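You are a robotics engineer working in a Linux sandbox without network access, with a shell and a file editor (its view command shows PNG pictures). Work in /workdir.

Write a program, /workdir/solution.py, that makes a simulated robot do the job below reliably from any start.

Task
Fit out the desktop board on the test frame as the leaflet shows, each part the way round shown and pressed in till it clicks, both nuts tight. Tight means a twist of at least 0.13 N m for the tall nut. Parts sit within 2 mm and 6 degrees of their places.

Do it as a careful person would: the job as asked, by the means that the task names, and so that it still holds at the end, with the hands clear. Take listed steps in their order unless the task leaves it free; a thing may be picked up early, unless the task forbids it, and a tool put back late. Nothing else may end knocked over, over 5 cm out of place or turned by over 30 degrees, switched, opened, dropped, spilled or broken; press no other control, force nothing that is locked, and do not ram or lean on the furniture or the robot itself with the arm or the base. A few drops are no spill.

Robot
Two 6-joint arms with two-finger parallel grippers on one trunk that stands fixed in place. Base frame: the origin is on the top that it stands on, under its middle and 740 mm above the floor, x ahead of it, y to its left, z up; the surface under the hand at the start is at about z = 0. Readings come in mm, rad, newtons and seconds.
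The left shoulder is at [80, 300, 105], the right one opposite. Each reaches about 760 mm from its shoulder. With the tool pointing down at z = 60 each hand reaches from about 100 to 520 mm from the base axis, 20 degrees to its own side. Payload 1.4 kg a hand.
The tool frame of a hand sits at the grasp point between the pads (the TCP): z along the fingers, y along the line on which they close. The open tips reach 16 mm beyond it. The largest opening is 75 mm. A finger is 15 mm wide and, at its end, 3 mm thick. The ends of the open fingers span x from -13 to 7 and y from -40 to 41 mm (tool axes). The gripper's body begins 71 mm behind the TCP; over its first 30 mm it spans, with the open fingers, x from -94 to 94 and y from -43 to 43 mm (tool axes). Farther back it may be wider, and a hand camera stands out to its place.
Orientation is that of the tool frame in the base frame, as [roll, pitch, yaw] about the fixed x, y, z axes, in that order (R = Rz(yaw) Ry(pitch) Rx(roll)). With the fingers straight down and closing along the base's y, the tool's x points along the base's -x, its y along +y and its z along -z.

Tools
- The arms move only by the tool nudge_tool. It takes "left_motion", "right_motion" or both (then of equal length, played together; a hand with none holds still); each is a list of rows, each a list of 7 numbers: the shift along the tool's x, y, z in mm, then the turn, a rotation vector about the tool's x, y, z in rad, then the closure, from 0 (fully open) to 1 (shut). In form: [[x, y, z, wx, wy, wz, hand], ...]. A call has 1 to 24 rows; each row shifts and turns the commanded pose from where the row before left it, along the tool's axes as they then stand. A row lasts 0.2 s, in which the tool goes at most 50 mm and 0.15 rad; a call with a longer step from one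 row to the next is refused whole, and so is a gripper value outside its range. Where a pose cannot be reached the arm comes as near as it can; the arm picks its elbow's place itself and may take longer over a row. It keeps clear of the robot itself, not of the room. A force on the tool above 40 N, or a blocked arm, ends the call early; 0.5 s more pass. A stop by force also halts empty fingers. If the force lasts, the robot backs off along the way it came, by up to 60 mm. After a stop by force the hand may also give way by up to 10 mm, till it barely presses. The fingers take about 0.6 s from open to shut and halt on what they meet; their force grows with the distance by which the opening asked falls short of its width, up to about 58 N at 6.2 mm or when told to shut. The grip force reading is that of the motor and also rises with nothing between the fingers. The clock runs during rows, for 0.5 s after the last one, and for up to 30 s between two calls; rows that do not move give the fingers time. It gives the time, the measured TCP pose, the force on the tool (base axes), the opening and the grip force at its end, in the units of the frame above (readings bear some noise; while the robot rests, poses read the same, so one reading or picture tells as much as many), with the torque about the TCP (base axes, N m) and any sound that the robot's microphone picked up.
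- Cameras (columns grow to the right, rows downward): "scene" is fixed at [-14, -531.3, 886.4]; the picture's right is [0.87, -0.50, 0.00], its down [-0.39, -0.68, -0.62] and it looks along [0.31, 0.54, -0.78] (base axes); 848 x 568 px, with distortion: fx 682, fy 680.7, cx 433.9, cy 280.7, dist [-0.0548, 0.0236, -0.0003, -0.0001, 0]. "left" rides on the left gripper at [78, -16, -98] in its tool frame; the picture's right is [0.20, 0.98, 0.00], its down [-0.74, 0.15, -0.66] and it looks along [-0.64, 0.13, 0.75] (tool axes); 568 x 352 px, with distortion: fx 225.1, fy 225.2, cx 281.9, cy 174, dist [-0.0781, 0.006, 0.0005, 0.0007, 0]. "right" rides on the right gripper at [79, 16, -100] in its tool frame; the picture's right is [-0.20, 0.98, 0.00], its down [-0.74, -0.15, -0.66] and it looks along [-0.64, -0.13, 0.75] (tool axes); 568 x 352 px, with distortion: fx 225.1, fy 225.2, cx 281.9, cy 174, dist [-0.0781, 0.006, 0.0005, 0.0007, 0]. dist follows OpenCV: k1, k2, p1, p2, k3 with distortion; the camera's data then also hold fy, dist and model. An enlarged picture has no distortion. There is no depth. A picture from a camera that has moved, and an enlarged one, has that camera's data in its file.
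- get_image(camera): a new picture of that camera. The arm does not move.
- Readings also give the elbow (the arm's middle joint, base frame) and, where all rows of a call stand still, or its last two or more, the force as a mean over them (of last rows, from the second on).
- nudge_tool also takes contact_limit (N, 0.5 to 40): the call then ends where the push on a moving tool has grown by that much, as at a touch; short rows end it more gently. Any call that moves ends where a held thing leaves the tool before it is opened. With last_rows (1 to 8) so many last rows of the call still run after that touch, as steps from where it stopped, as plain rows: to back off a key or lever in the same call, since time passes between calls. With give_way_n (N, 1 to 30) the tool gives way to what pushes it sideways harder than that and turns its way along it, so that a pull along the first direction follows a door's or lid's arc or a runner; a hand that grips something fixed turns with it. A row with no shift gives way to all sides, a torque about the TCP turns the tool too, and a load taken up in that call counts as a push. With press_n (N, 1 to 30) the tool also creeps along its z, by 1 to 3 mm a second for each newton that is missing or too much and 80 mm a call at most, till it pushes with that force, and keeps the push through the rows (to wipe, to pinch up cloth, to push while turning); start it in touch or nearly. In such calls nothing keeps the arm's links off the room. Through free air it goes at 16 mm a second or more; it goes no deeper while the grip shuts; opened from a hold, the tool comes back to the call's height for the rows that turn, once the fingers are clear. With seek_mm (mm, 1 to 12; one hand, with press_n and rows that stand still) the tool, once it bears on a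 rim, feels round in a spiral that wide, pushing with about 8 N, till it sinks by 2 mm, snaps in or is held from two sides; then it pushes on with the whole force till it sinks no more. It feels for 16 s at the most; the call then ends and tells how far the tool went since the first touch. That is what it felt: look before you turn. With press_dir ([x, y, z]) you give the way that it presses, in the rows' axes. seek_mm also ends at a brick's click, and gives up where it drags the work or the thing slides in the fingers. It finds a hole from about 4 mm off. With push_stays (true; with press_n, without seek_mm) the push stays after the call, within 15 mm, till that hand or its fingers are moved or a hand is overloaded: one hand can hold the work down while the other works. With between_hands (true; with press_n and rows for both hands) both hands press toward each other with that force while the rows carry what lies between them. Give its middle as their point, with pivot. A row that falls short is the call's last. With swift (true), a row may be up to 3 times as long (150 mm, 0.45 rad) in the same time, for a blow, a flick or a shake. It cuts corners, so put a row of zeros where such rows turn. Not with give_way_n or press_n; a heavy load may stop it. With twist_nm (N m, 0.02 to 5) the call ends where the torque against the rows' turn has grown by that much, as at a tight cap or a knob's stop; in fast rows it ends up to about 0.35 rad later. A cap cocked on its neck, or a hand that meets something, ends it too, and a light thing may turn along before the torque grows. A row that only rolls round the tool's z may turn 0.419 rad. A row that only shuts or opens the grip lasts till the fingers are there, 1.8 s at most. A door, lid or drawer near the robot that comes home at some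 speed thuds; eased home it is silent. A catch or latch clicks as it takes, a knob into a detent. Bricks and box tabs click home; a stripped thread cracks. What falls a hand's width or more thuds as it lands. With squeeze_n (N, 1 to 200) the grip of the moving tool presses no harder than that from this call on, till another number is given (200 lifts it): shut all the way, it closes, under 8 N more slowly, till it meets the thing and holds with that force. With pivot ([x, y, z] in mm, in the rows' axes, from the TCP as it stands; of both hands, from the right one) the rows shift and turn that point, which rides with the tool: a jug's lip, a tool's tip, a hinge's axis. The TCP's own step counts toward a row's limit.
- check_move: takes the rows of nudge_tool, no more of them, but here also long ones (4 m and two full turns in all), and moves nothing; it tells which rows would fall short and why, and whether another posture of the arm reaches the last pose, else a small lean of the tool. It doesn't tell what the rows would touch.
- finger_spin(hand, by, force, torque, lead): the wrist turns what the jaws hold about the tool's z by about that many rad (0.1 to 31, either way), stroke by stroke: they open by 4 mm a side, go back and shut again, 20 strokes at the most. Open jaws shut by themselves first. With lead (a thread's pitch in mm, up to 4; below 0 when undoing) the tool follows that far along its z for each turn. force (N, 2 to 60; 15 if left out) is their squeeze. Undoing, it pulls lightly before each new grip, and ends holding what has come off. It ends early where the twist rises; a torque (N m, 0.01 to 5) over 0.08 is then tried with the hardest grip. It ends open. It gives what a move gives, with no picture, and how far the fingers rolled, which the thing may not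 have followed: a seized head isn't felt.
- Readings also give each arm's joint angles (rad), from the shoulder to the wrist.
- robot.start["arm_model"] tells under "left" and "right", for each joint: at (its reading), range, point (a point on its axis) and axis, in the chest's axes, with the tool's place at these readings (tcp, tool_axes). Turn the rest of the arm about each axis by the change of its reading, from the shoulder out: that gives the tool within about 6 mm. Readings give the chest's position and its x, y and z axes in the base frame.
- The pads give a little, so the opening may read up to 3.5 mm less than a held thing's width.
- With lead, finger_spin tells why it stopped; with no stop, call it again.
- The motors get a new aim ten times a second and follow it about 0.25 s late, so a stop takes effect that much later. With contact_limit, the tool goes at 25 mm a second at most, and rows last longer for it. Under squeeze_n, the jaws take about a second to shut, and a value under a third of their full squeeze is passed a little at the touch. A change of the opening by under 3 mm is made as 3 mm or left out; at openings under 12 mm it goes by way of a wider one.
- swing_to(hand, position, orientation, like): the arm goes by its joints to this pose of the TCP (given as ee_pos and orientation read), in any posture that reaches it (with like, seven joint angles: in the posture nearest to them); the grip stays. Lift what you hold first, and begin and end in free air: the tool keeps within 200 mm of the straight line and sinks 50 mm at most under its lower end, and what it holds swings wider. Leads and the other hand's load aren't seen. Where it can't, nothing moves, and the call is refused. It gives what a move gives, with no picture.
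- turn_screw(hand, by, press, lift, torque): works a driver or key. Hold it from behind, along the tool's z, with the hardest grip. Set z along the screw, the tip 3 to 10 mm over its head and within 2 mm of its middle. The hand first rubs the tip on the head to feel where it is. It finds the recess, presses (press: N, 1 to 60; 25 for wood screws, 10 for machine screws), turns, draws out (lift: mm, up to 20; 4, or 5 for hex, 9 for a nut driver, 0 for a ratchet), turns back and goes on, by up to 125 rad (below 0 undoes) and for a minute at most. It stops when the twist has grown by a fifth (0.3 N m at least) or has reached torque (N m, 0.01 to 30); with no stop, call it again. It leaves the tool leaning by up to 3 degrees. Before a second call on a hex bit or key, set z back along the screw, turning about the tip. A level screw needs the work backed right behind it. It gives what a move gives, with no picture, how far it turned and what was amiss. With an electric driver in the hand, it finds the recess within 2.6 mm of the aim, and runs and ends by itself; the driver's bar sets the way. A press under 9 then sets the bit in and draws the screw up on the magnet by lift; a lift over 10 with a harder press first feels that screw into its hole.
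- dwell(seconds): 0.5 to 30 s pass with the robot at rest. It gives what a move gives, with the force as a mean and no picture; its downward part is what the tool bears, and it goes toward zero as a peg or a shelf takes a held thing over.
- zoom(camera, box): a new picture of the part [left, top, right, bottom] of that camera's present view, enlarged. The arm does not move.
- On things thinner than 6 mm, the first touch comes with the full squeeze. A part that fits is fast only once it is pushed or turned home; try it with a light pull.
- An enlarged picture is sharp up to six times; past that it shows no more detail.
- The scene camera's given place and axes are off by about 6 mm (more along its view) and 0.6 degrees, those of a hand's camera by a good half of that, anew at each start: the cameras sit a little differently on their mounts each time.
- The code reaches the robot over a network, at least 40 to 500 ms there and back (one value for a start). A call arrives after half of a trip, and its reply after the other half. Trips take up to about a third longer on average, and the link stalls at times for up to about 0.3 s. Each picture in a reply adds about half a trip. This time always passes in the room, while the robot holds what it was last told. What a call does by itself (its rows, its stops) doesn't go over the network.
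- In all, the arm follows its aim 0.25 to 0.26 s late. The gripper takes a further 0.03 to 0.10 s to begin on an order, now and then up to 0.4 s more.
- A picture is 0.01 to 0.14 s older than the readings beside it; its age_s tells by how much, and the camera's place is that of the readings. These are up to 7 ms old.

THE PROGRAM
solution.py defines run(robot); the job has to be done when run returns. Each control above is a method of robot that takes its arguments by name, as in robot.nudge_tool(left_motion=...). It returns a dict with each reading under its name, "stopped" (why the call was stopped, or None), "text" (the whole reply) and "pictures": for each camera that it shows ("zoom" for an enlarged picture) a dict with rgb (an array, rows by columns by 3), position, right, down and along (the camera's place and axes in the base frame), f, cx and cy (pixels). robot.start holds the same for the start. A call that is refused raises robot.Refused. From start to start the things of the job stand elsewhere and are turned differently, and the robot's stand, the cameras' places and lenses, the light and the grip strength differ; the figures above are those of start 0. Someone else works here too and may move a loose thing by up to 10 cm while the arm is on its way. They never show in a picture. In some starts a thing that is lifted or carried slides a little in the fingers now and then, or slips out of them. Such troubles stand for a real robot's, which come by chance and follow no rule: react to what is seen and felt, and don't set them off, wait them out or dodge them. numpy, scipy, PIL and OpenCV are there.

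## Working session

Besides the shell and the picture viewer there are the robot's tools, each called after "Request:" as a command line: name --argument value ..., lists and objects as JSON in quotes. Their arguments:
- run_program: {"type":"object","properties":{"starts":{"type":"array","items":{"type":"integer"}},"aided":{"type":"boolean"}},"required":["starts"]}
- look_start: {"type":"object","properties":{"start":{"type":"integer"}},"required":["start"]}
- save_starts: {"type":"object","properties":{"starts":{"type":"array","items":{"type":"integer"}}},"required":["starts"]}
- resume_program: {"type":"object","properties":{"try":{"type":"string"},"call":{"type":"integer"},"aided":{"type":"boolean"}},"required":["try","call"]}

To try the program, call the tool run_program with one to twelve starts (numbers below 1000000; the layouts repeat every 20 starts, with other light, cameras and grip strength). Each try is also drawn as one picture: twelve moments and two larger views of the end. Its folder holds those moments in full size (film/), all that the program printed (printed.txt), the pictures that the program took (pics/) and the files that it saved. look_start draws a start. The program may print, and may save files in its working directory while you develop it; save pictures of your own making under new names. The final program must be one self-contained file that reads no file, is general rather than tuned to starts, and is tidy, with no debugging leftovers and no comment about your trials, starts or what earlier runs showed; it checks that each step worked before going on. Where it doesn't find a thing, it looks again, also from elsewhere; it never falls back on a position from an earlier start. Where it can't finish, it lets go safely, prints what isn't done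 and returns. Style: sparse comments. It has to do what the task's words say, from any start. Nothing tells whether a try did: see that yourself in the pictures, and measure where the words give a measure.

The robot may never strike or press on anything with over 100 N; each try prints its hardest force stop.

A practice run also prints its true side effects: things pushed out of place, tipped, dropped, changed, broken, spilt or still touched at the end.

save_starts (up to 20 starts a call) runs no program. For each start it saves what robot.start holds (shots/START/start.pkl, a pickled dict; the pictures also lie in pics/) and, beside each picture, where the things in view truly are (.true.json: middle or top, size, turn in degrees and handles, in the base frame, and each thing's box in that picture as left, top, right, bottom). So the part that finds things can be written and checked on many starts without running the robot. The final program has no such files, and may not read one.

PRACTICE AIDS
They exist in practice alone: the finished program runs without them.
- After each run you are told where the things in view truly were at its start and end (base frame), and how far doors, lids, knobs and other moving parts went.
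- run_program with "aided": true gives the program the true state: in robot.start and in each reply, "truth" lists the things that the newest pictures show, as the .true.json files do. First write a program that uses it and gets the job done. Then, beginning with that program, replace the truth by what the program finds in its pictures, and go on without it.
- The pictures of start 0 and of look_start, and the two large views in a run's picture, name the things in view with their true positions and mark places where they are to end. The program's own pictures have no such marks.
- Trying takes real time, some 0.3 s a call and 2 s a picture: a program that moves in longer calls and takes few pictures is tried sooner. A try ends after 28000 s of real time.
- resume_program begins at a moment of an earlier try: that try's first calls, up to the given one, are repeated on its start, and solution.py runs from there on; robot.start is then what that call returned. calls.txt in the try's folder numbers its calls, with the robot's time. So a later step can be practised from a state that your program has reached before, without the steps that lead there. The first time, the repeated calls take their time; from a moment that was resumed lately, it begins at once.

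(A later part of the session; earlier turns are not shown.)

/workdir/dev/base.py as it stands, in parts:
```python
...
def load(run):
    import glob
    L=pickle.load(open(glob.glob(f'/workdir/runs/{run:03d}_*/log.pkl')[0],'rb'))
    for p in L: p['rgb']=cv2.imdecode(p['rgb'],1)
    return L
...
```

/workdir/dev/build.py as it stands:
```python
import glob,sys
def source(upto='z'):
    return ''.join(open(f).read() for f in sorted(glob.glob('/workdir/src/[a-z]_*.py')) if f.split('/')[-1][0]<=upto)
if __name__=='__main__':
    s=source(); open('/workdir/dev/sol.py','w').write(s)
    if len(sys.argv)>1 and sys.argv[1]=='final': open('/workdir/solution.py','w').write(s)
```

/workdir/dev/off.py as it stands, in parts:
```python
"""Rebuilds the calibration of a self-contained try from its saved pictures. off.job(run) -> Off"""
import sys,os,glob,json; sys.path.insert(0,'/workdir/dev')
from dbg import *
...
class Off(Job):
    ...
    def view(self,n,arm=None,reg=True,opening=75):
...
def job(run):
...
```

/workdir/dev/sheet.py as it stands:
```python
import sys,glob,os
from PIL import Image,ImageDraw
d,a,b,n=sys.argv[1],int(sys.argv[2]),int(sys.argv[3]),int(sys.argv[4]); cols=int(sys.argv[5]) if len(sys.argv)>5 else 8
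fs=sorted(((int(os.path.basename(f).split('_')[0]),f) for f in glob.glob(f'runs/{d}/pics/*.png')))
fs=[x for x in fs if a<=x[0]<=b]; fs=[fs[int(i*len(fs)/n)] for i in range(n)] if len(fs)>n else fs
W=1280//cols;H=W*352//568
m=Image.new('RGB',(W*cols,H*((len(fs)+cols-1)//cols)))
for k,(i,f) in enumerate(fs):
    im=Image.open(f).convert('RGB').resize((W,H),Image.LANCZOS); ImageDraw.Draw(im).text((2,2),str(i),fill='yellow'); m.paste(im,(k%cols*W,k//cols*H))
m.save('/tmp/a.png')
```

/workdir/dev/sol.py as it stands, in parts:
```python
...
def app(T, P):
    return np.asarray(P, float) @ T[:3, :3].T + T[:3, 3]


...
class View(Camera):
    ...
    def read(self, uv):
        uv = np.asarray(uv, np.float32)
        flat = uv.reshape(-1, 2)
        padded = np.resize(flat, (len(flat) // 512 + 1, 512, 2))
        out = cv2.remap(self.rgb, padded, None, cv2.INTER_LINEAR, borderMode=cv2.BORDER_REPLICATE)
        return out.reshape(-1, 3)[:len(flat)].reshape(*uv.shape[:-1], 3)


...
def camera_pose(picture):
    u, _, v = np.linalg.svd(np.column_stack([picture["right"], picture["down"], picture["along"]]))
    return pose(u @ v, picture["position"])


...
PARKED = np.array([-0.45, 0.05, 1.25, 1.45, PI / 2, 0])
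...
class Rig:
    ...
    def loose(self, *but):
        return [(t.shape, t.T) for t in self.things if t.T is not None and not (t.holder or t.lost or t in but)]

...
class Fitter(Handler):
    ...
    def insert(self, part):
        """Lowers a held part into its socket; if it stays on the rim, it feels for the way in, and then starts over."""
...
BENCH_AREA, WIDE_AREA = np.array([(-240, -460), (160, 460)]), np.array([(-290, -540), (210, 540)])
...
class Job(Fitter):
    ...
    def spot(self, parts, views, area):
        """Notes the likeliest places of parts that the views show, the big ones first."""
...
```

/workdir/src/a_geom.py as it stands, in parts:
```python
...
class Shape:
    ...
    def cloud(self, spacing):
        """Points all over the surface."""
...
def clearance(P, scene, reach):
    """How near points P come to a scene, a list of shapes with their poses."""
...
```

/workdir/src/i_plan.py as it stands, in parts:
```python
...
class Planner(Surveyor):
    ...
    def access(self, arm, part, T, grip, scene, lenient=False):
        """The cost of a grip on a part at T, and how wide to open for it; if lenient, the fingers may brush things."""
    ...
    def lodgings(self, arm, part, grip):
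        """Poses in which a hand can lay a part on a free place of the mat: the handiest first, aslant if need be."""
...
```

View /tmp/a.png

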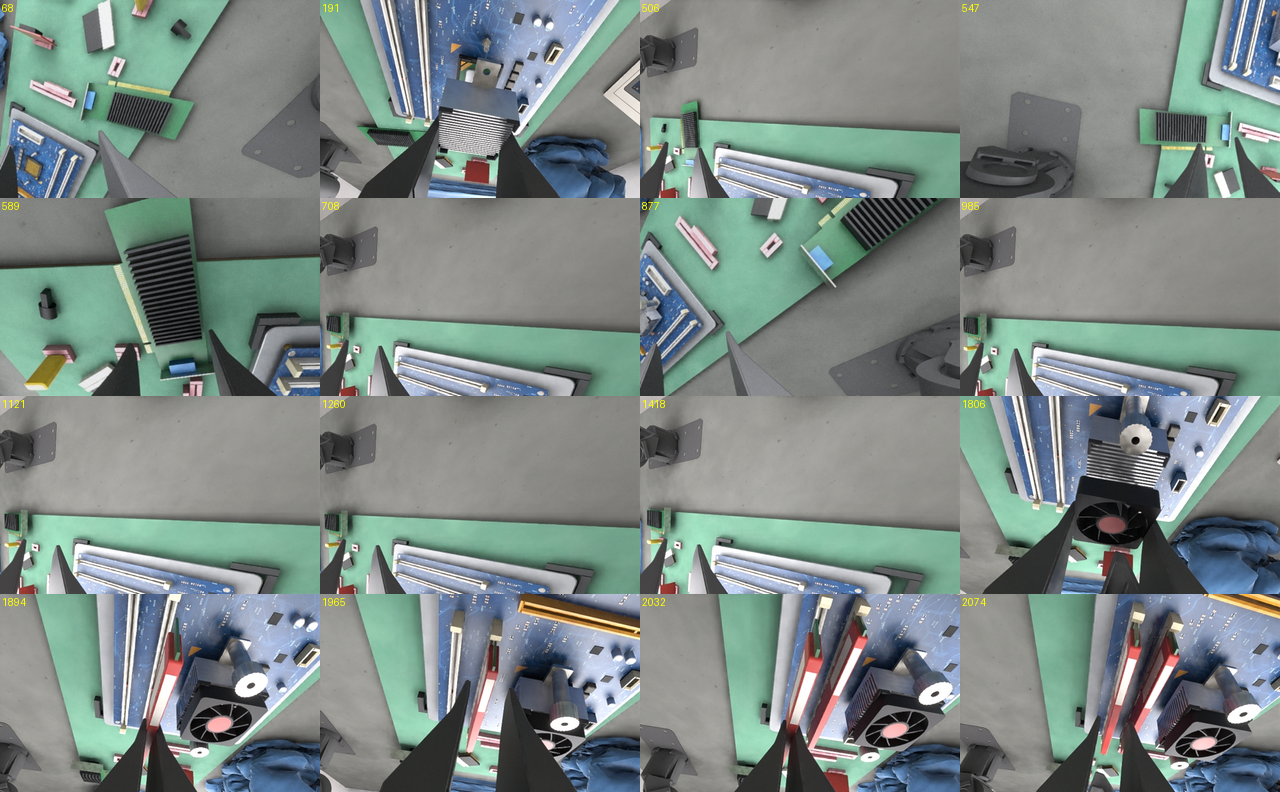

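```bash
cd /workdir; cat > /tmp/w110e.py <<'E'
import sys,json; sys.path.insert(0,'/workdir/dev')
import off
from det import *
r=off.job('032_start110')
r.spot(r.things,r.views,BENCH_AREA)
ns=sorted(r.files)
print([(n,round(json.load(open(r.files[n]))['f']),int(json.load(open(r.files[n]))['position'][1])) for n in ns if 480<n<620])
def sided(n): return r.left if json.load(open(r.files[n]))['position'][1]>0 else r.right
W=[n for n in ns if 487<=n<=547 and json.load(open(r.files[n]))['f']<400]
print(W,len(W))
for p in r.things[:3]: p.T=p.seat.copy(); p.planted=p.done=True
views=[r.view(n,sided(n)) for n in W]
print([v and int(v.reg) for v in views])
views=[v for v in views if v]
for v in views: v.rgb=v.rgb.astype(np.float32)
b=r.things[9]; r.current=r.things[3]
seen={}; s0=sol.search
def s1(part,*a): seen[part]=F=s0(part,*a); return F
sol.search=s1
t=time.time()
old=[app(p.T,p.shape.centre).round() for p in r.things[3:]]
r.spot(r.things[3:],views,WIDE_AREA); print(time.time()-t)
for p,o in zip(r.things[3:],old):
    print(p.name,o,[app(T,p.shape.centre).round().tolist() for T in [p.T]+p.guesses if T is not None])
for f in sorted(seen[b],key=lambda f:-f.quality)[:8]: print('   ',app(f.T,b.shape.centre).round(),f'q{f.quality:.2f} e{f.edges:.2f} c{f.colours:.2f} #{seen[b].index(f)}')
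E
python3 /tmp/w110e.py; python3 dev/sheet.py 032_start110 575 660 24 6
```

```text
[(482, 535, 109), (484, 515, 212), (486, 355, 77), (488, 328, 59), (491, 336, 133), (493, 302, 88), (495, 298, 234), (497, 291, 378), (499, 291, 419), (502, 288, 229), (504, 306, 292), (506, 310, 99), (508, 307, 137), (510, 306, 334), (512, 312, 482), (514, 293, 194), (518, 356, -101), (520, 326, -40), (523, 336, -138), (525, 299, -88), (527, 301, -210), (529, 295, -377), (531, 288, -445), (534, 289, -245), (536, 312, -301), (538, 305, -92), (540, 306, -125), (542, 308, -331), (544, 306, -459), (547, 294, -210), (549, 531, -84), (551, 895, -109), (553, 827, -142), (555, 562, -107), (559, 600, 108), (561, 674, 196), (563, 676, 229), (566, 830, 44), (569, 817, -205), (571, 682, -60), (573, 997, -94), (575, 882, -267), (578, 540, 112), (580, 643, 196), (584, 443, -321), (586, 474, -135), (589, 326, -195), (591, 302, -192), (596, 281, -191), (602, 298, -132), (604, 268, -298), (606, 296, -122), (609, 292, -326), (612, 554, -40), (614, 926, -202), (616, 576, -150), (618, 636, -181)]
[488, 491, 493, 495, 497, 499, 502, 504, 506, 508, 510, 512, 514, 518, 520, 523, 525, 527, 529, 531, 534, 536, 538, 540, 542, 544, 547] 27
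[1, 1, 1, 1, 1, 1, 1, 1, 1, 1, 1, 1, 1, 1, 1, 1, 1, 1, 1, 1, 1, 1, 1, 1, 1, 1, 1]
89.26183223724365
nut [-167.  194.  -18.] [[-168.0, 194.0, -18.0], [-94.0, -97.0, -6.0], [-80.0, 112.0, -4.0], [50.0, -310.0, -9.0], [163.0, 54.0, -8.0], [-8.0, -171.0, -12.0], [-167.0, 194.0, -19.0]]
fan [ 85. 315. -14.] [[85.0, 315.0, -14.0], [85.0, 318.0, -1.0], [84.0, 316.0, -15.0], [86.0, 316.0, -3.0], [101.0, 315.0, -15.0]]
memory stick [ 14. 250.  -5.] [[14.0, 250.0, -5.0], [-34.0, 250.0, -5.0], [14.0, 250.0, -5.0], [-34.0, 250.0, -5.0], [-106.0, 6.0, -3.0], [15.0, 257.0, -14.0]]
memory stick [-34. 250.  -5.] [[-34.0, 250.0, -5.0], [-34.0, 250.0, -5.0], [-106.0, 6.0, -3.0]]
power module [ -26. -279.  -16.] [[-26.0, -279.0, -16.0], [-26.0, -279.0, -14.0], [-46.0, -292.0, -15.0], [-46.0, -292.0, -14.0]]
boot stick [ -70. -316.    2.] [[-70.0, -315.0, 4.0], [-91.0, -94.0, -6.0], [-91.0, 95.0, -6.0]]
beeper [-125. -299.  -16.] [[-125.0, -299.0, -15.0], [-125.0, -299.0, -15.0], [-125.0, -299.0, -16.0], [161.0, -250.0, -19.0], [-119.0, -301.0, -12.0], [162.0, -249.0, -19.0], [163.0, -249.0, -22.0]]
graphics card [-116. -200.  -14.] [[-116.0, -200.0, -14.0], [-95.0, -197.0, -24.0], [-114.0, -204.0, -18.0]]
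test card [  58. -249.    6.] [[58.0, -250.0, 6.0], [58.0, -244.0, 7.0]]
    [-125. -299.  -15.] q0.60 e0.86 c0.49 #1
    [-125. -299.  -15.] q0.48 e0.76 c0.41 #4
    [-125. -299.  -16.] q0.48 e0.75 c0.41 #2
    [ 161. -250.  -19.] q0.36 e0.61 c0.36 #7
    [-119. -301.  -12.] q0.35 e0.51 c0.48 #3
    [ 162. -249.  -19.] q0.34 e0.58 c0.35 #10
    [ 163. -249.  -22.] q0.34 e0.57 c0.35 #15
    [-113. -303.  -14.] q0.30 e0.49 c0.37 #13
```

View /tmp/a.png

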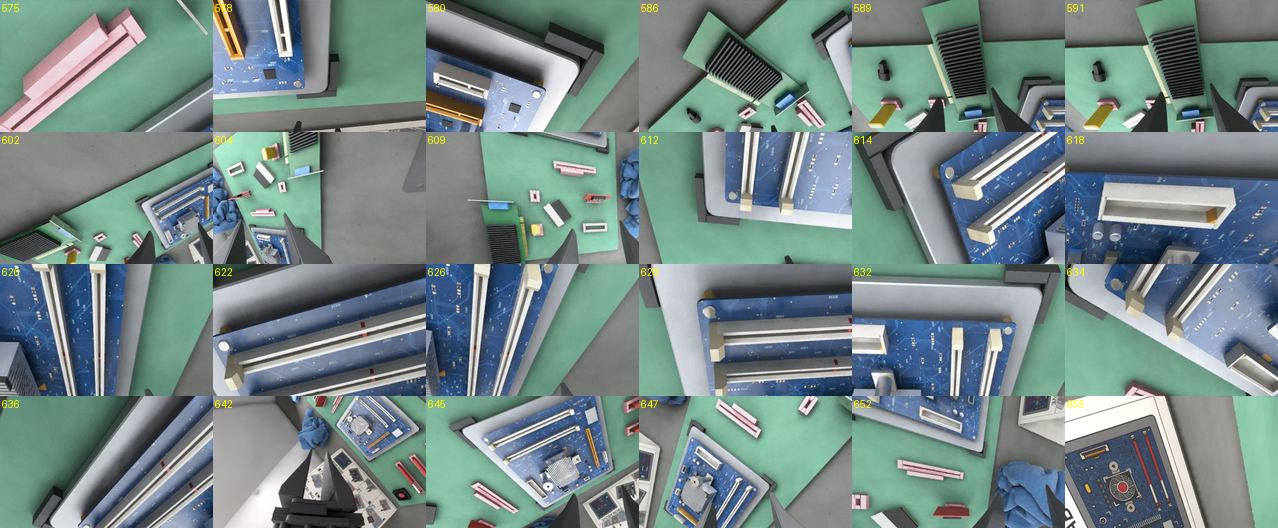

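```bash
cd /workdir; grep -n "^def search" -A16 runs/032_start110/solution.py; grep -n "def spot" -A20 runs/032_start110/solution.py; grep -n "def lodgings" -A20 runs/032_start110/solution.py; cat src/i_plan.py
```

```text
1057:def search(part, relief, before, scene, allowed):
1058-    """Fits of a part in its holders and at its likeliest other places."""
1059-    allowed = allowed * relief.free(scene[1:]) * np.where(relief.free([(HOLDERS, HERE)]), 1, 0.7).astype(np.float32)
1060-    guesses = [pose(rz(turn), holder) for holder in part.holders for turn in (0, PI)[:1 + part.turns % 2]]
1061-    guesses = [T for T in guesses if clearance(app(T, part.shape.centre)[None], scene[1:], 1) > 0]
1062-    for earlier in (None, before) if before else (None,):
1063-        guesses += relief.guesses(part, allowed, 30 if part.shape.radius < 30 else 8, earlier)
1064-    return [try_pose(part.shape, T, views, scene) for T in guesses
1065-            if (views := best_views(relief.views, part.shape, T, scene, 3))]
1066-
1067-
1068-# ---------------------------------------------------------------- arms
1069-
1070-JOINT_LOW = np.array([-2.58, -1.535, 0.035, -1.535, 0.035, -2.059])
1071-JOINT_HIGH = np.array([3.019, 2.059, 3.054, 1.535, 3.106, 2.059])
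1072-UPPER, FORE, BEND, WRIST, TCP = 264.0, np.hypot(60, 245), np.arctan2(60, 245), 74.0, np.array([44, 0, 166.35])
1073-OPEN = 75.0
2257:    def spot(self, parts, views, area):
2258-        """Notes the likeliest places of parts that the views show, the big ones first."""
2259-        relief, before = Relief(views, *area), self.first_views and Relief(self.first_views, *area)
2260-        allowed = np.float32(bool(before) | (ground(relief.P[..., 0], relief.P[..., 1]) < 0))
2261-        self.first_views = self.first_views or views
2262-        for part in parts:
2263-            part.T = None
2264-        for part in sorted(parts, key=lambda part: -np.prod(part.shape.high - part.shape.low)):
2265-            part.guesses = []
2266-            fits = [fit for fit in search(part, relief, before, self.around(part), allowed) if fit.quality > 0.25]
2267-            for fit in sorted(fits, key=lambda fit: -fit.quality * 0.6 ** sum(part.same(fit.T, T) for T in part.rejected)):
2268-                if not any(part.same(fit.T, T) for T in part.guesses):
2269-                    part.guesses.append(fit.T)
2270-            part.T, *part.guesses = part.guesses[:7] or [None]
2271-            part.lost = False
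2272-
2273-    def look_near(self, part):
2274-        """Searches around the place where a part was last."""
2275-        if part.T is not None:
2276-            p = part.T[:3, 3]
2277-            arm = self.nearer_arm(p)
1829:    def lodgings(self, arm, part, grip):
1830-        """Poses in which a hand can lay a part on a free place of the mat: the handiest first, aslant if need be."""
1831-        rests = (np.array(part.rests)[:, None] @ part.twins[:, :3, :3]).reshape(-1, 3, 3)
1832-        rests = rests[np.argsort(rests[:, 2] @ grip.G[:3, 2], kind="stable")[:4]]
1833-        places, scene = plane((-130, -350), (111, 351), 20, MAT_Z).reshape(-1, 1, 3), self.scene(part)
1834-        taken = self.loose(part) + [(HOLDERS, HERE), (part.shape, part.source)]
1835-        others = cKDTree(np.vstack([app(T, shape.cloud(6)) for shape, T in taken])[:, :2])
1836-        for slant in 0, 0.5, 1:
1837-            R = np.array([rmat(slant * unit(np.cross(EZ, rest @ grip.G[:3, 2]))) @ rest for rest in rests])
1838-            R = (rz(np.arange(12) * PI / 6)[:, None] @ R).reshape(-1, 3, 3)
1839-            P = (part.outline(HERE) - part.shape.centre) @ np.swapaxes(R, 1, 2)
1840-            T = pose(R, places - R @ part.shape.centre - P[..., 2].min(1)[:, None] * EZ).reshape(-1, 4, 4)
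1841-            room = others.query((places[:, None] + P)[..., :2], distance_upper_bound=25)[0].min(-1).ravel()
1842-            tools = T @ grip.G
1843-            cost = (arm.strain(arm.joints(tools)) + 2 * tools[:, 2, 2] - np.minimum(room, 25) / 10
1844-                    + np.hypot(T[:, 0, 3] + 20, abs(T[:, 1, 3]) - 230) / 150)
1845-            cost = np.where((room > 7 + 8 * slant) & (abs(T[:, 1, 3]) > 140) & np.isfinite(cost), cost, np.inf)
1846-            yield from (T[k] for k in np.argsort(cost)[:150]
1847-                        if cost[k] < np.inf and self.access(arm, part, T[k], grip, scene, True)[1])
1848-
1849-


# ---------------------------------------------------------------- planning grips

STANDOFF, LIFT = 28.0, 30.0
# The cost of a handover, and the cost up to which the place for it counts as easy.
HANDOVER, EASY = 1.6, 1.2


@lru_cache(maxsize=None)
def clears_part(arm, part, grip, slack):
    """Whether a hand that opens by slack touches the part with its pads only."""
    hand = hand_model(arm.side, round(grip.width + 1), slack=slack)
    return hand.distance(app(inv(grip.G), part.shape.cloud(2.5)), 1) > 0.1


@lru_cache(maxsize=None)
def middle_grips(arm, part):
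    """A sample of the grips in which a hand may hold a part between two handovers, with their costs."""
    grips = (part.grips[k] for k in np.random.default_rng(2).permutation(len(part.grips)))
    return [(grip.cost, grip) for grip in itertools.islice((g for g in grips if clears_part(arm, part, g, 12.0)), 150)]


def hands_apart(arm, grip, other):
    """The room between two hands on one part."""
    M, rooms = inv(grip.G) @ other.G, []
    for side, a, b, T in (arm.side, grip, other, M), (-arm.side, other, grip, inv(M)):
        hand = hand_model(side, round(a.width), slack=12.0)
        rooms.append(hand.distance(app(T, hand_cloud(-side, b.width)), 8))
        if rooms[-1] < 1.5:
            break
    return min(rooms)


class Planner(Surveyor):
    """Chooses grips: one to pick a part up, one to fit it, and handovers between them."""

    def access(self, arm, part, T, grip, scene, lenient=False):
        """The cost of a grip on a part at T, and how wide to open for it; if lenient, the fingers may brush things."""
        tool, best = T @ grip.G, (np.inf, None)
        lift, give, margin = (0.5 * LIFT, 1.6, 0.0) if lenient else (LIFT, 0.0, 0.04)
        q = arm.joints(np.array([tool, tool @ shift(0, 0, -STANDOFF), shift(0, 0, lift) @ tool]))
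        cost = grip.cost + np.max(arm.strain(q, margin))
        if not np.isfinite(cost):
            return best
        posture = Posture(arm, q[0], grip.width)
        room, own = posture.from_scene(scene, 4) + give, posture.from_itself(25)
        for slack, extra in (6.0, 0.5), (10.0, 0.15), (16.0, 0):
            opening = min(grip.width + slack, OPEN)
            if room > 0 and clears_part(arm, part, grip.plain, slack):
                room = min(room, clearance(app(tool, hand_cloud(arm.side, opening)), scene, 4) + give)
                if room > 0:
                    best = min(best, (cost + extra + 0.9 / (room + 0.5) - 0.2, opening))
        if best[1] is None or own < -4 * give or posture.links_apart(Posture(arm.other, PARKED, OPEN)) < 0:
            return np.inf, None
        unseen = hidden(tool @ shift(0, 0, -STANDOFF) @ arm.eye, part.outline(T), scene)
        return best[0] + 3 * unseen ** 3 + 1 - own / 25, best[1]

    def opening_for(self, arm, part, T, grip):
        openings = (self.access(arm, part, T, grip, self.scene(part), lenient)[1] for lenient in (False, True))
        return next(filter(None, openings), min(grip.width + 7, OPEN))

    def options(self, arm, part, T, grips, fitting, most, lenient=False):
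        """Costs of the grips that an arm can have on a part at T, the cheapest first."""
        if not grips:
            return []
        scene, tools = self.scene(part), T @ np.array([grip.G for grip in grips])
        lean = np.arccos(np.clip(-tools[:, 2, 2], -1, 1))
        penalty = np.where(lean < part.lean + 0.1 * lenient, 4 * lean ** 2, np.inf) if fitting else lean ** 2
        rough, found = penalty + arm.strain(arm.joints(tools), 0) + [grip.cost for grip in grips], []
        for k in np.argsort(rough):
            if len(found) == most or rough[k] == np.inf:
                break
            cost = self.access(arm, part, T, grips[k], scene, lenient)[0]
            if cost < np.inf:
                found.append((cost + penalty[k], grips[k]))
        return sorted(found, key=lambda option: option[0])

    def meeting(self, arm, part, grip, other):
        """The cost of passing a part from the arm's grip to the other arm's, and the part's pose for it."""
        chance = np.random.default_rng(1)
        T = arm.base @ pose(Rotation.random(6000, chance).as_matrix(),
                            chance.uniform([140, -110, 110], [300, 110, 260], (6000, 3))) @ shift(-part.shape.centre)
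        back = shift(0, 0, -STANDOFF - 10)
        q = [hand.joints(T @ g.G @ move) for move in (HERE, back) for hand, g in ((arm, grip), (arm.other, other))]
        cost = sum(hand.strain(j) for hand, j in zip((arm, arm.other) * 2, q)) / 2
        cost += 0.1 * sum(np.sum((j[:, 4:] - [PI / 2, 0]) ** 2, 1) for j in q[:2])
        cost = np.nan_to_num(cost + (T[:, 2, 3] - 100) / 150, nan=np.inf, posinf=np.inf)
        scene = self.scene(part)
        for k in np.argsort(cost)[:60]:
            if cost[k] < np.inf:
                a, b = Posture(arm, q[0][k], grip.width), Posture(arm.other, q[1][k], other.width + 16)
                if (min(a.cloud[:, 2].min(), b.cloud[:, 2].min()) > 45 and a.links_apart(b) > 5
                        and min(a.room(scene, 25), b.room(scene, 25)) >= 25):
                    return cost[k], T[k]
        return np.inf, None

    def relay(self, part, hands, layers, bound):
        """The cheapest way through layers of (cost, grip), one for each hand in turn; handovers are tested lazily."""
        grips = [[grip for _, grip in layer] for layer in layers]
        costs = [np.array([cost for cost, _ in layer]) for layer in layers]
        axes = [np.array([grip.G[:3, 2] for grip in layer]) for layer in grips]
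        steps, tested = [np.where(a @ b.T < 0.55, HANDOVER, np.inf) for a, b in zip(axes, axes[1:])], set()
        for _ in range(4000):
            totals = [costs[0]]
            for cost, matrix in zip(costs[1:], steps):
                totals.append(np.min(totals[-1][:, None] + matrix, 0) + cost)
            way = [totals[-1].argmin()]
            if totals[-1][way[0]] >= bound:
                break
            for total, matrix in zip(totals[-2::-1], steps[::-1]):
                way.insert(0, np.argmin(total + matrix[:, way[0]]))
            tests = [(stage, k, way[k], way[k + 1]) for stage in (0, 1) for k in range(len(steps))]
            stage, k, i, j = test = next((test for test in tests if test not in tested), (None,) * 4)
            if stage is None:
                return totals[-1].min(), [(hand, layer[i]) for hand, layer, i in zip(hands, grips, way)]
            tested.add(test)
            if stage == 0:
                room = hands_apart(hands[k], grips[k][i], grips[k + 1][j])
                steps[k][i, j] += 2 / room - 0.25 if room >= 1.5 else np.inf
            else:
                steps[k][i, j] += max(self.meeting(hands[k], part, grips[k][i], grips[k + 1][j])[0] - EASY, 0) / 2
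        return np.inf, None

    def plan(self, part, T=None):
        """The cheapest chain of (arm, grip) to the part's seat, from the pose T or else from its holder; or None."""
        ends, starts, plans = {}, {}, [(np.inf, None)]
        for arm in self.arms:
            fitting = [grip for grip in part.grips if grip.fits]
            found = self.options(arm, part, part.above(part.drop), fitting, True, 72 // part.turns)
            ends[arm] = [(cost, grip.moved(S @ grip.G)) for cost, grip in found for S in part.twins]
            if T is not None:
                starts[arm] = self.options(arm, part, T, part.grips, False, 100)
                costs = {grip: cost - grip.cost for cost, grip in ends[arm]}
                direct = [(cost + costs[grip], grip) for cost, grip in self.options(arm, part, T, list(costs), False, 40)]
            else:
                starts[arm] = [(0.0, part.grip)] * (part.holder is arm)
                direct = [(0.5 * cost - 0.5, part.grip) for cost, _ in self.endings(part)] * (part.holder is arm)
            plans += [(cost, [(arm, grip)]) for cost, grip in direct]
        best = min(plans, key=lambda plan: plan[0])
        for count, arm in itertools.product((1, 2, 3), self.arms):
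            hands = [arm, arm.other] * 2
            if starts[arm] and ends[hands[count]] and count * HANDOVER + 0.3 < best[0]:
                layers = [starts[arm], *(middle_grips(hand, part) for hand in hands[1:count]), ends[hands[count]]]
                best = min(best, self.relay(part, hands, layers, best[0] - 0.3), key=lambda plan: plan[0])
        return best[1]

    def endings(self, part):
        """The ways to seat a part as it is held: their costs, and its grip as seen from the seat."""
        grips = [part.grip.moved(S @ part.grip.G) for S in part.twins if part.grip.fits]
        return self.options(part.holder, part, part.above(part.drop), grips, True, 24, True)

    def lodgings(self, arm, part, grip):
        """Poses in which a hand can lay a part on a free place of the mat: the handiest first, aslant if need be."""
        rests = (np.array(part.rests)[:, None] @ part.twins[:, :3, :3]).reshape(-1, 3, 3)
        rests = rests[np.argsort(rests[:, 2] @ grip.G[:3, 2], kind="stable")[:4]]
        places, scene = plane((-130, -350), (111, 351), 20, MAT_Z).reshape(-1, 1, 3), self.scene(part)
        taken = self.loose(part) + [(HOLDERS, HERE), (part.shape, part.source)]
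        others = cKDTree(np.vstack([app(T, shape.cloud(6)) for shape, T in taken])[:, :2])
        for slant in 0, 0.5, 1:
            R = np.array([rmat(slant * unit(np.cross(EZ, rest @ grip.G[:3, 2]))) @ rest for rest in rests])
            R = (rz(np.arange(12) * PI / 6)[:, None] @ R).reshape(-1, 3, 3)
            P = (part.outline(HERE) - part.shape.centre) @ np.swapaxes(R, 1, 2)
            T = pose(R, places - R @ part.shape.centre - P[..., 2].min(1)[:, None] * EZ).reshape(-1, 4, 4)
            room = others.query((places[:, None] + P)[..., :2], distance_upper_bound=25)[0].min(-1).ravel()
            tools = T @ grip.G
            cost = (arm.strain(arm.joints(tools)) + 2 * tools[:, 2, 2] - np.minimum(room, 25) / 10
                    + np.hypot(T[:, 0, 3] + 20, abs(T[:, 1, 3]) - 230) / 150)
            cost = np.where((room > 7 + 8 * slant) & (abs(T[:, 1, 3]) > 140) & np.isfinite(cost), cost, np.inf)
            yield from (T[k] for k in np.argsort(cost)[:150]
                        if cost[k] < np.inf and self.access(arm, part, T[k], grip, scene, True)[1])
```

```bash
cd /workdir; python3 - <<'E'
s=open('src/i_plan.py').read()
a='''            yield from (T[k] for k in np.argsort(cost)[:150]
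                        if cost[k] < np.inf and self.access(arm, part, T[k], grip, scene, True)[1])
'''
b='''            free = (T[k] for k in np.argsort(cost)[:min(np.isfinite(cost).sum(), 900)]
                    if others.query(app(T[k], part.shape.cloud(6))[:, :2])[0].min() > 6 + 8 * slant)
            yield from (T for T in itertools.islice(free, 150) if self.access(arm, part, T, grip, scene, True)[1])
'''
assert a in s
open('src/i_plan.py','w').write(s.replace(a,b))
E
python3 dev/build.py; python3 dev/lint.py; grep -n "def cloud" -A16 src/a_geom.py; grep -n "outline(" src/*.py
cat > /tmp/lodg.py <<'E'
import sys,json; sys.path.insert(0,'/workdir/dev')
import off
from det import *
import itertools
r=off.job(sys.argv[1])
r.spot(r.things,r.views,BENCH_AREA)
for a in r.arms: a.q=PARKED.copy(); a.opening=75
for p in r.things[2:]:
    p.source=p.T; r.current=p; t=time.time()
    options=[(c,a,g) for a in r.arms for c,g in r.options(a,p,p.T,p.grips,False,8)]
    out=None
    for n,(c,a,g) in enumerate(sorted(options,key=lambda o:o[0])):
        L=list(itertools.islice(r.lodgings(a,p,g),5))
        if L:
            out=[(app(T,p.shape.centre).round().tolist(),round(float(clearance(app(T,p.shape.cloud(3)),r.loose(p),40)),1)) for T in L[:3]]; break
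    print(p.name,n if options else None,out,f'{time.time()-t:.1f}s',flush=True)
E
python3 /tmp/lodg.py 032_start110; ls dev/offc
```

```text
unused: []
long lines: [] lines 2580
220:    def cloud(self, spacing):
221-        """Points all over the surface."""
222-        points = []
223-        for low, high, *_ in self.solids:
224-            for i in range(len(low)):
225-                a, b, c, d = low[i], low[i - 1], high[i], high[i - 1]
226-                for p, q, r, s in (a, b, c, d), (a, b, *[low.mean(0)] * 2), (c, d, *[high.mean(0)] * 2):
227-                    u = np.linspace(0, 1, int(max(norm(q - p), norm(s - r)) / spacing) + 2)[:, None, None]
228-                    v = np.linspace(0, 1, int(max(norm(r - p), norm(s - q)) / spacing) + 2)[:, None]
229-                    points.append(((p + u * (q - p)) * (1 - v) + (r + u * (s - r)) * v).reshape(-1, 3))
230-        points = np.vstack(points)
231-        points = points[np.argsort(-np.linalg.norm(points - self.centre, axis=1))]
232-        return points[np.unique(np.round(points / spacing), axis=0, return_index=True)[1]]
233-
234-    def distance(self, P, reach):
235-        """How near points P come, up to reach; below zero if one lies inside."""
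236-        P = P[np.all((P > self.low - reach) & (P < self.high + reach), 1)]
src/c_parts.py:103:    def outline(self, T=None):
src/g_rig.py:74:        give = np.clip(part.outline(part.T)[:, 0].max() + 12 - BACKDROP.low[0], 0, 25) if part and part.T is not None else 0
src/i_plan.py:56:        unseen = hidden(tool @ shift(0, 0, -STANDOFF) @ arm.eye, part.outline(T), scene)
src/i_plan.py:163:            P = (part.outline(HERE) - part.shape.centre) @ np.swapaxes(R, 1, 2)
src/j_handle.py:44:        views, points, first = [], part.outline(), np.zeros(3)
src/j_handle.py:106:            blind = not part.holder and hidden(arm.tool @ arm.eye, part.outline(), self.loose(part)) > 0.7
src/j_handle.py:107:            if not (blind or self.sight(part, [arm] + [part.holder] * bool(part.holder), [part.outline()], [10],
src/j_handle.py:126:        if self.sight(part, [arm], [part.outline()], [10], 2).good:
src/j_handle.py:129:        self.aim(arm.other, part, part.outline(), lambda ways, q: 3 * (ways @ own) ** 2)
src/j_handle.py:130:        if not self.sight(part, self.arms, [part.outline()], [25], 3).good:
src/k_fit.py:23:        points = [np.vstack([part.outline(), self.foot(part)]), self.foot(part)]
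src/k_fit.py:41:        self.aim(arm, part, part.outline(), lambda ways, q: 4 * (ways[:, 2] - 0.75) ** 2)
src/l_job.py:58:            card = min(cards, key=lambda c: part.T is not None and clearance(part.outline(), [(c.shape, c.T)], 900))
nut 0 [([-110.0, 230.0, -16.0], 20.6), ([-70.0, 350.0, -16.0], 28.1), ([-110.0, 230.0, -10.0], 23.6)] 0.4s
nut 0 [([-70.0, 350.0, -15.0], 28.2), ([-70.0, 350.0, -16.0], 28.1), ([-90.0, 350.0, -15.0], 38.6)] 0.3s
fan 0 [([-90.0, 350.0, -14.0], 27.8), ([-90.0, 350.0, -14.0], 27.8), ([-90.0, 350.0, -14.0], 27.8)] 0.3s
memory stick 0 [([-30.0, 350.0, -8.0], 23.8), ([-30.0, 350.0, -8.0], 21.8), ([-50.0, 350.0, -8.0], 24.0)] 0.6s
memory stick 0 [([-30.0, 350.0, -8.0], 23.8), ([-30.0, 350.0, -8.0], 21.9), ([-50.0, 350.0, -8.0], 23.9)] 0.6s
power module 0 [([-10.0, -350.0, -17.0], 25.6), ([-130.0, -350.0, -17.0], 17.7), ([-130.0, -350.0, -17.0], 20.4)] 0.4s
boot stick 0 [([-10.0, -350.0, -12.0], 26.9), ([-10.0, -350.0, -12.0], 32.7), ([-30.0, -350.0, -12.0], 15.9)] 0.5s
beeper 0 [([-10.0, -230.0, -16.0], 13.0), ([-10.0, -230.0, -16.0], 16.0), ([10.0, -230.0, -16.0], 14.0)] 1.9s
graphics card 0 [([-130.0, -350.0, -13.0], 13.3), ([-130.0, -350.0, -13.0], 13.3)] 0.4s
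test card 0 [([110.0, -210.0, -10.0], 40.0), ([-10.0, -350.0, -10.0], 15.7), ([-10.0, -350.0, -5.0], 16.7)] 0.4s
031_start80.pkl
031_start82.pkl
031_start83.pkl
031_start84.pkl
031_start86.pkl
031_start93.pkl
031_start94.pkl
031_start96.pkl
031_start98.pkl
031_start99.pkl
032_start101.pkl
032_start105.pkl
032_start107.pkl
032_start108.pkl
032_start109.pkl
032_start110.pkl
032_start111.pkl
032_start112.pkl
032_start115.pkl
032_start117.pkl
pairs1.pkl
pairs2.pkl
t108.pkl
v108.pkl
```

```bash
cd /workdir; sed -n 217,220p src/a_geom.py; (python3 /tmp/lodg.py 032_start108 > /tmp/l1.txt &  python3 /tmp/lodg.py 031_start96 > /tmp/l2.txt; wait); cat /tmp/l1.txt /tmp/l2.txt; cp dev/sol.py dev/sol_034.py; python3 dev/build.py final; cmp solution.py dev/sol_034.py && echo same
```

```text
        self.centre, self.radius = (self.low + self.high) / 2, norm(self.high - self.low) / 2

    @lru_cache(maxsize=64)
    def cloud(self, spacing):
nut 0 [([-90.0, 230.0, -14.0], 17.6), ([-90.0, 230.0, -15.0], 17.3), ([-50.0, 350.0, -15.0], 23.2)] 1.4s
nut 0 [([-130.0, 230.0, -16.0], 30.5), ([-110.0, 230.0, -16.0], 27.8), ([-130.0, 230.0, -10.0], 30.5)] 0.4s
fan 0 [([-130.0, 230.0, -14.0], 16.5), ([-130.0, 230.0, -14.0], 16.5), ([-130.0, 230.0, -14.0], 16.5)] 0.3s
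memory stick 0 [([-30.0, 350.0, -13.0], 17.5), ([-50.0, 350.0, -13.0], 18.2), ([-30.0, 350.0, -8.0], 23.6)] 0.4s
memory stick 0 [([-30.0, 350.0, -13.0], 17.5), ([-50.0, 350.0, -13.0], 18.2), ([-30.0, 350.0, -8.0], 23.6)] 0.4s
power module 0 [([-10.0, -250.0, -17.0], 20.8), ([-10.0, -270.0, -17.0], 21.4), ([-10.0, -250.0, -17.0], 20.9)] 0.4s
boot stick 0 [([-10.0, -250.0, -12.0], 25.5), ([-10.0, -230.0, -12.0], 20.3), ([-10.0, -270.0, -12.0], 25.1)] 0.4s
beeper 0 [([-130.0, 230.0, -10.0], 35.2), ([-130.0, 230.0, -10.0], 35.2), ([-130.0, 230.0, -10.0], 35.2)] 0.4s
graphics card 0 [([-130.0, -350.0, -13.0], 10.0), ([-10.0, -290.0, -13.0], 12.5), ([-10.0, -330.0, -13.0], 12.6)] 0.6s
test card 0 [([-130.0, -330.0, -10.0], 24.1), ([-130.0, -350.0, -10.0], 29.6), ([-10.0, -350.0, -10.0], 14.5)] 0.4s
nut 0 [([-130.0, 230.0, -15.0], 27.1), ([-90.0, 230.0, -15.0], 17.5), ([-90.0, 350.0, -15.0], 37.3)] 4.5s
nut 0 [([70.0, 270.0, -11.0], 13.1), ([70.0, 270.0, -16.0], 13.4), ([-130.0, 230.0, -11.0], 30.5)] 2.5s
fan 0 [([-130.0, 230.0, -14.0], 16.6), ([-130.0, 230.0, -14.0], 16.6), ([-130.0, 230.0, -14.0], 16.6)] 0.3s
memory stick 0 [([-50.0, 350.0, -13.0], 18.7), ([-30.0, 350.0, -13.0], 12.3), ([-110.0, -350.0, -13.0], 15.0)] 0.5s
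memory stick 0 [([-50.0, 350.0, -13.0], 19.1), ([-30.0, 350.0, -13.0], 12.3), ([-110.0, -350.0, -13.0], 15.0)] 0.5s
power module 0 [([-130.0, -290.0, -17.0], 23.0), ([-130.0, -250.0, -17.0], 28.4), ([-130.0, -270.0, -17.0], 27.3)] 0.3s
boot stick 0 [([-30.0, -350.0, -12.0], 26.5), ([-10.0, -350.0, -12.0], 21.4), ([-10.0, -350.0, -12.0], 28.0)] 0.5s
beeper 0 [([-130.0, 230.0, -16.0], 33.9), ([-130.0, 230.0, -16.0], 29.9), ([-130.0, 230.0, -16.0], 35.7)] 1.1s
graphics card 0 [([-130.0, -350.0, -13.0], 17.2), ([-130.0, -350.0, -13.0], 21.9), ([-130.0, -330.0, -13.0], 15.0)] 0.5s
test card 0 [([-130.0, -350.0, -11.0], 28.0), ([-130.0, -290.0, -11.0], 18.8), ([-10.0, -350.0, -11.0], 15.5)] 0.6s
same
```

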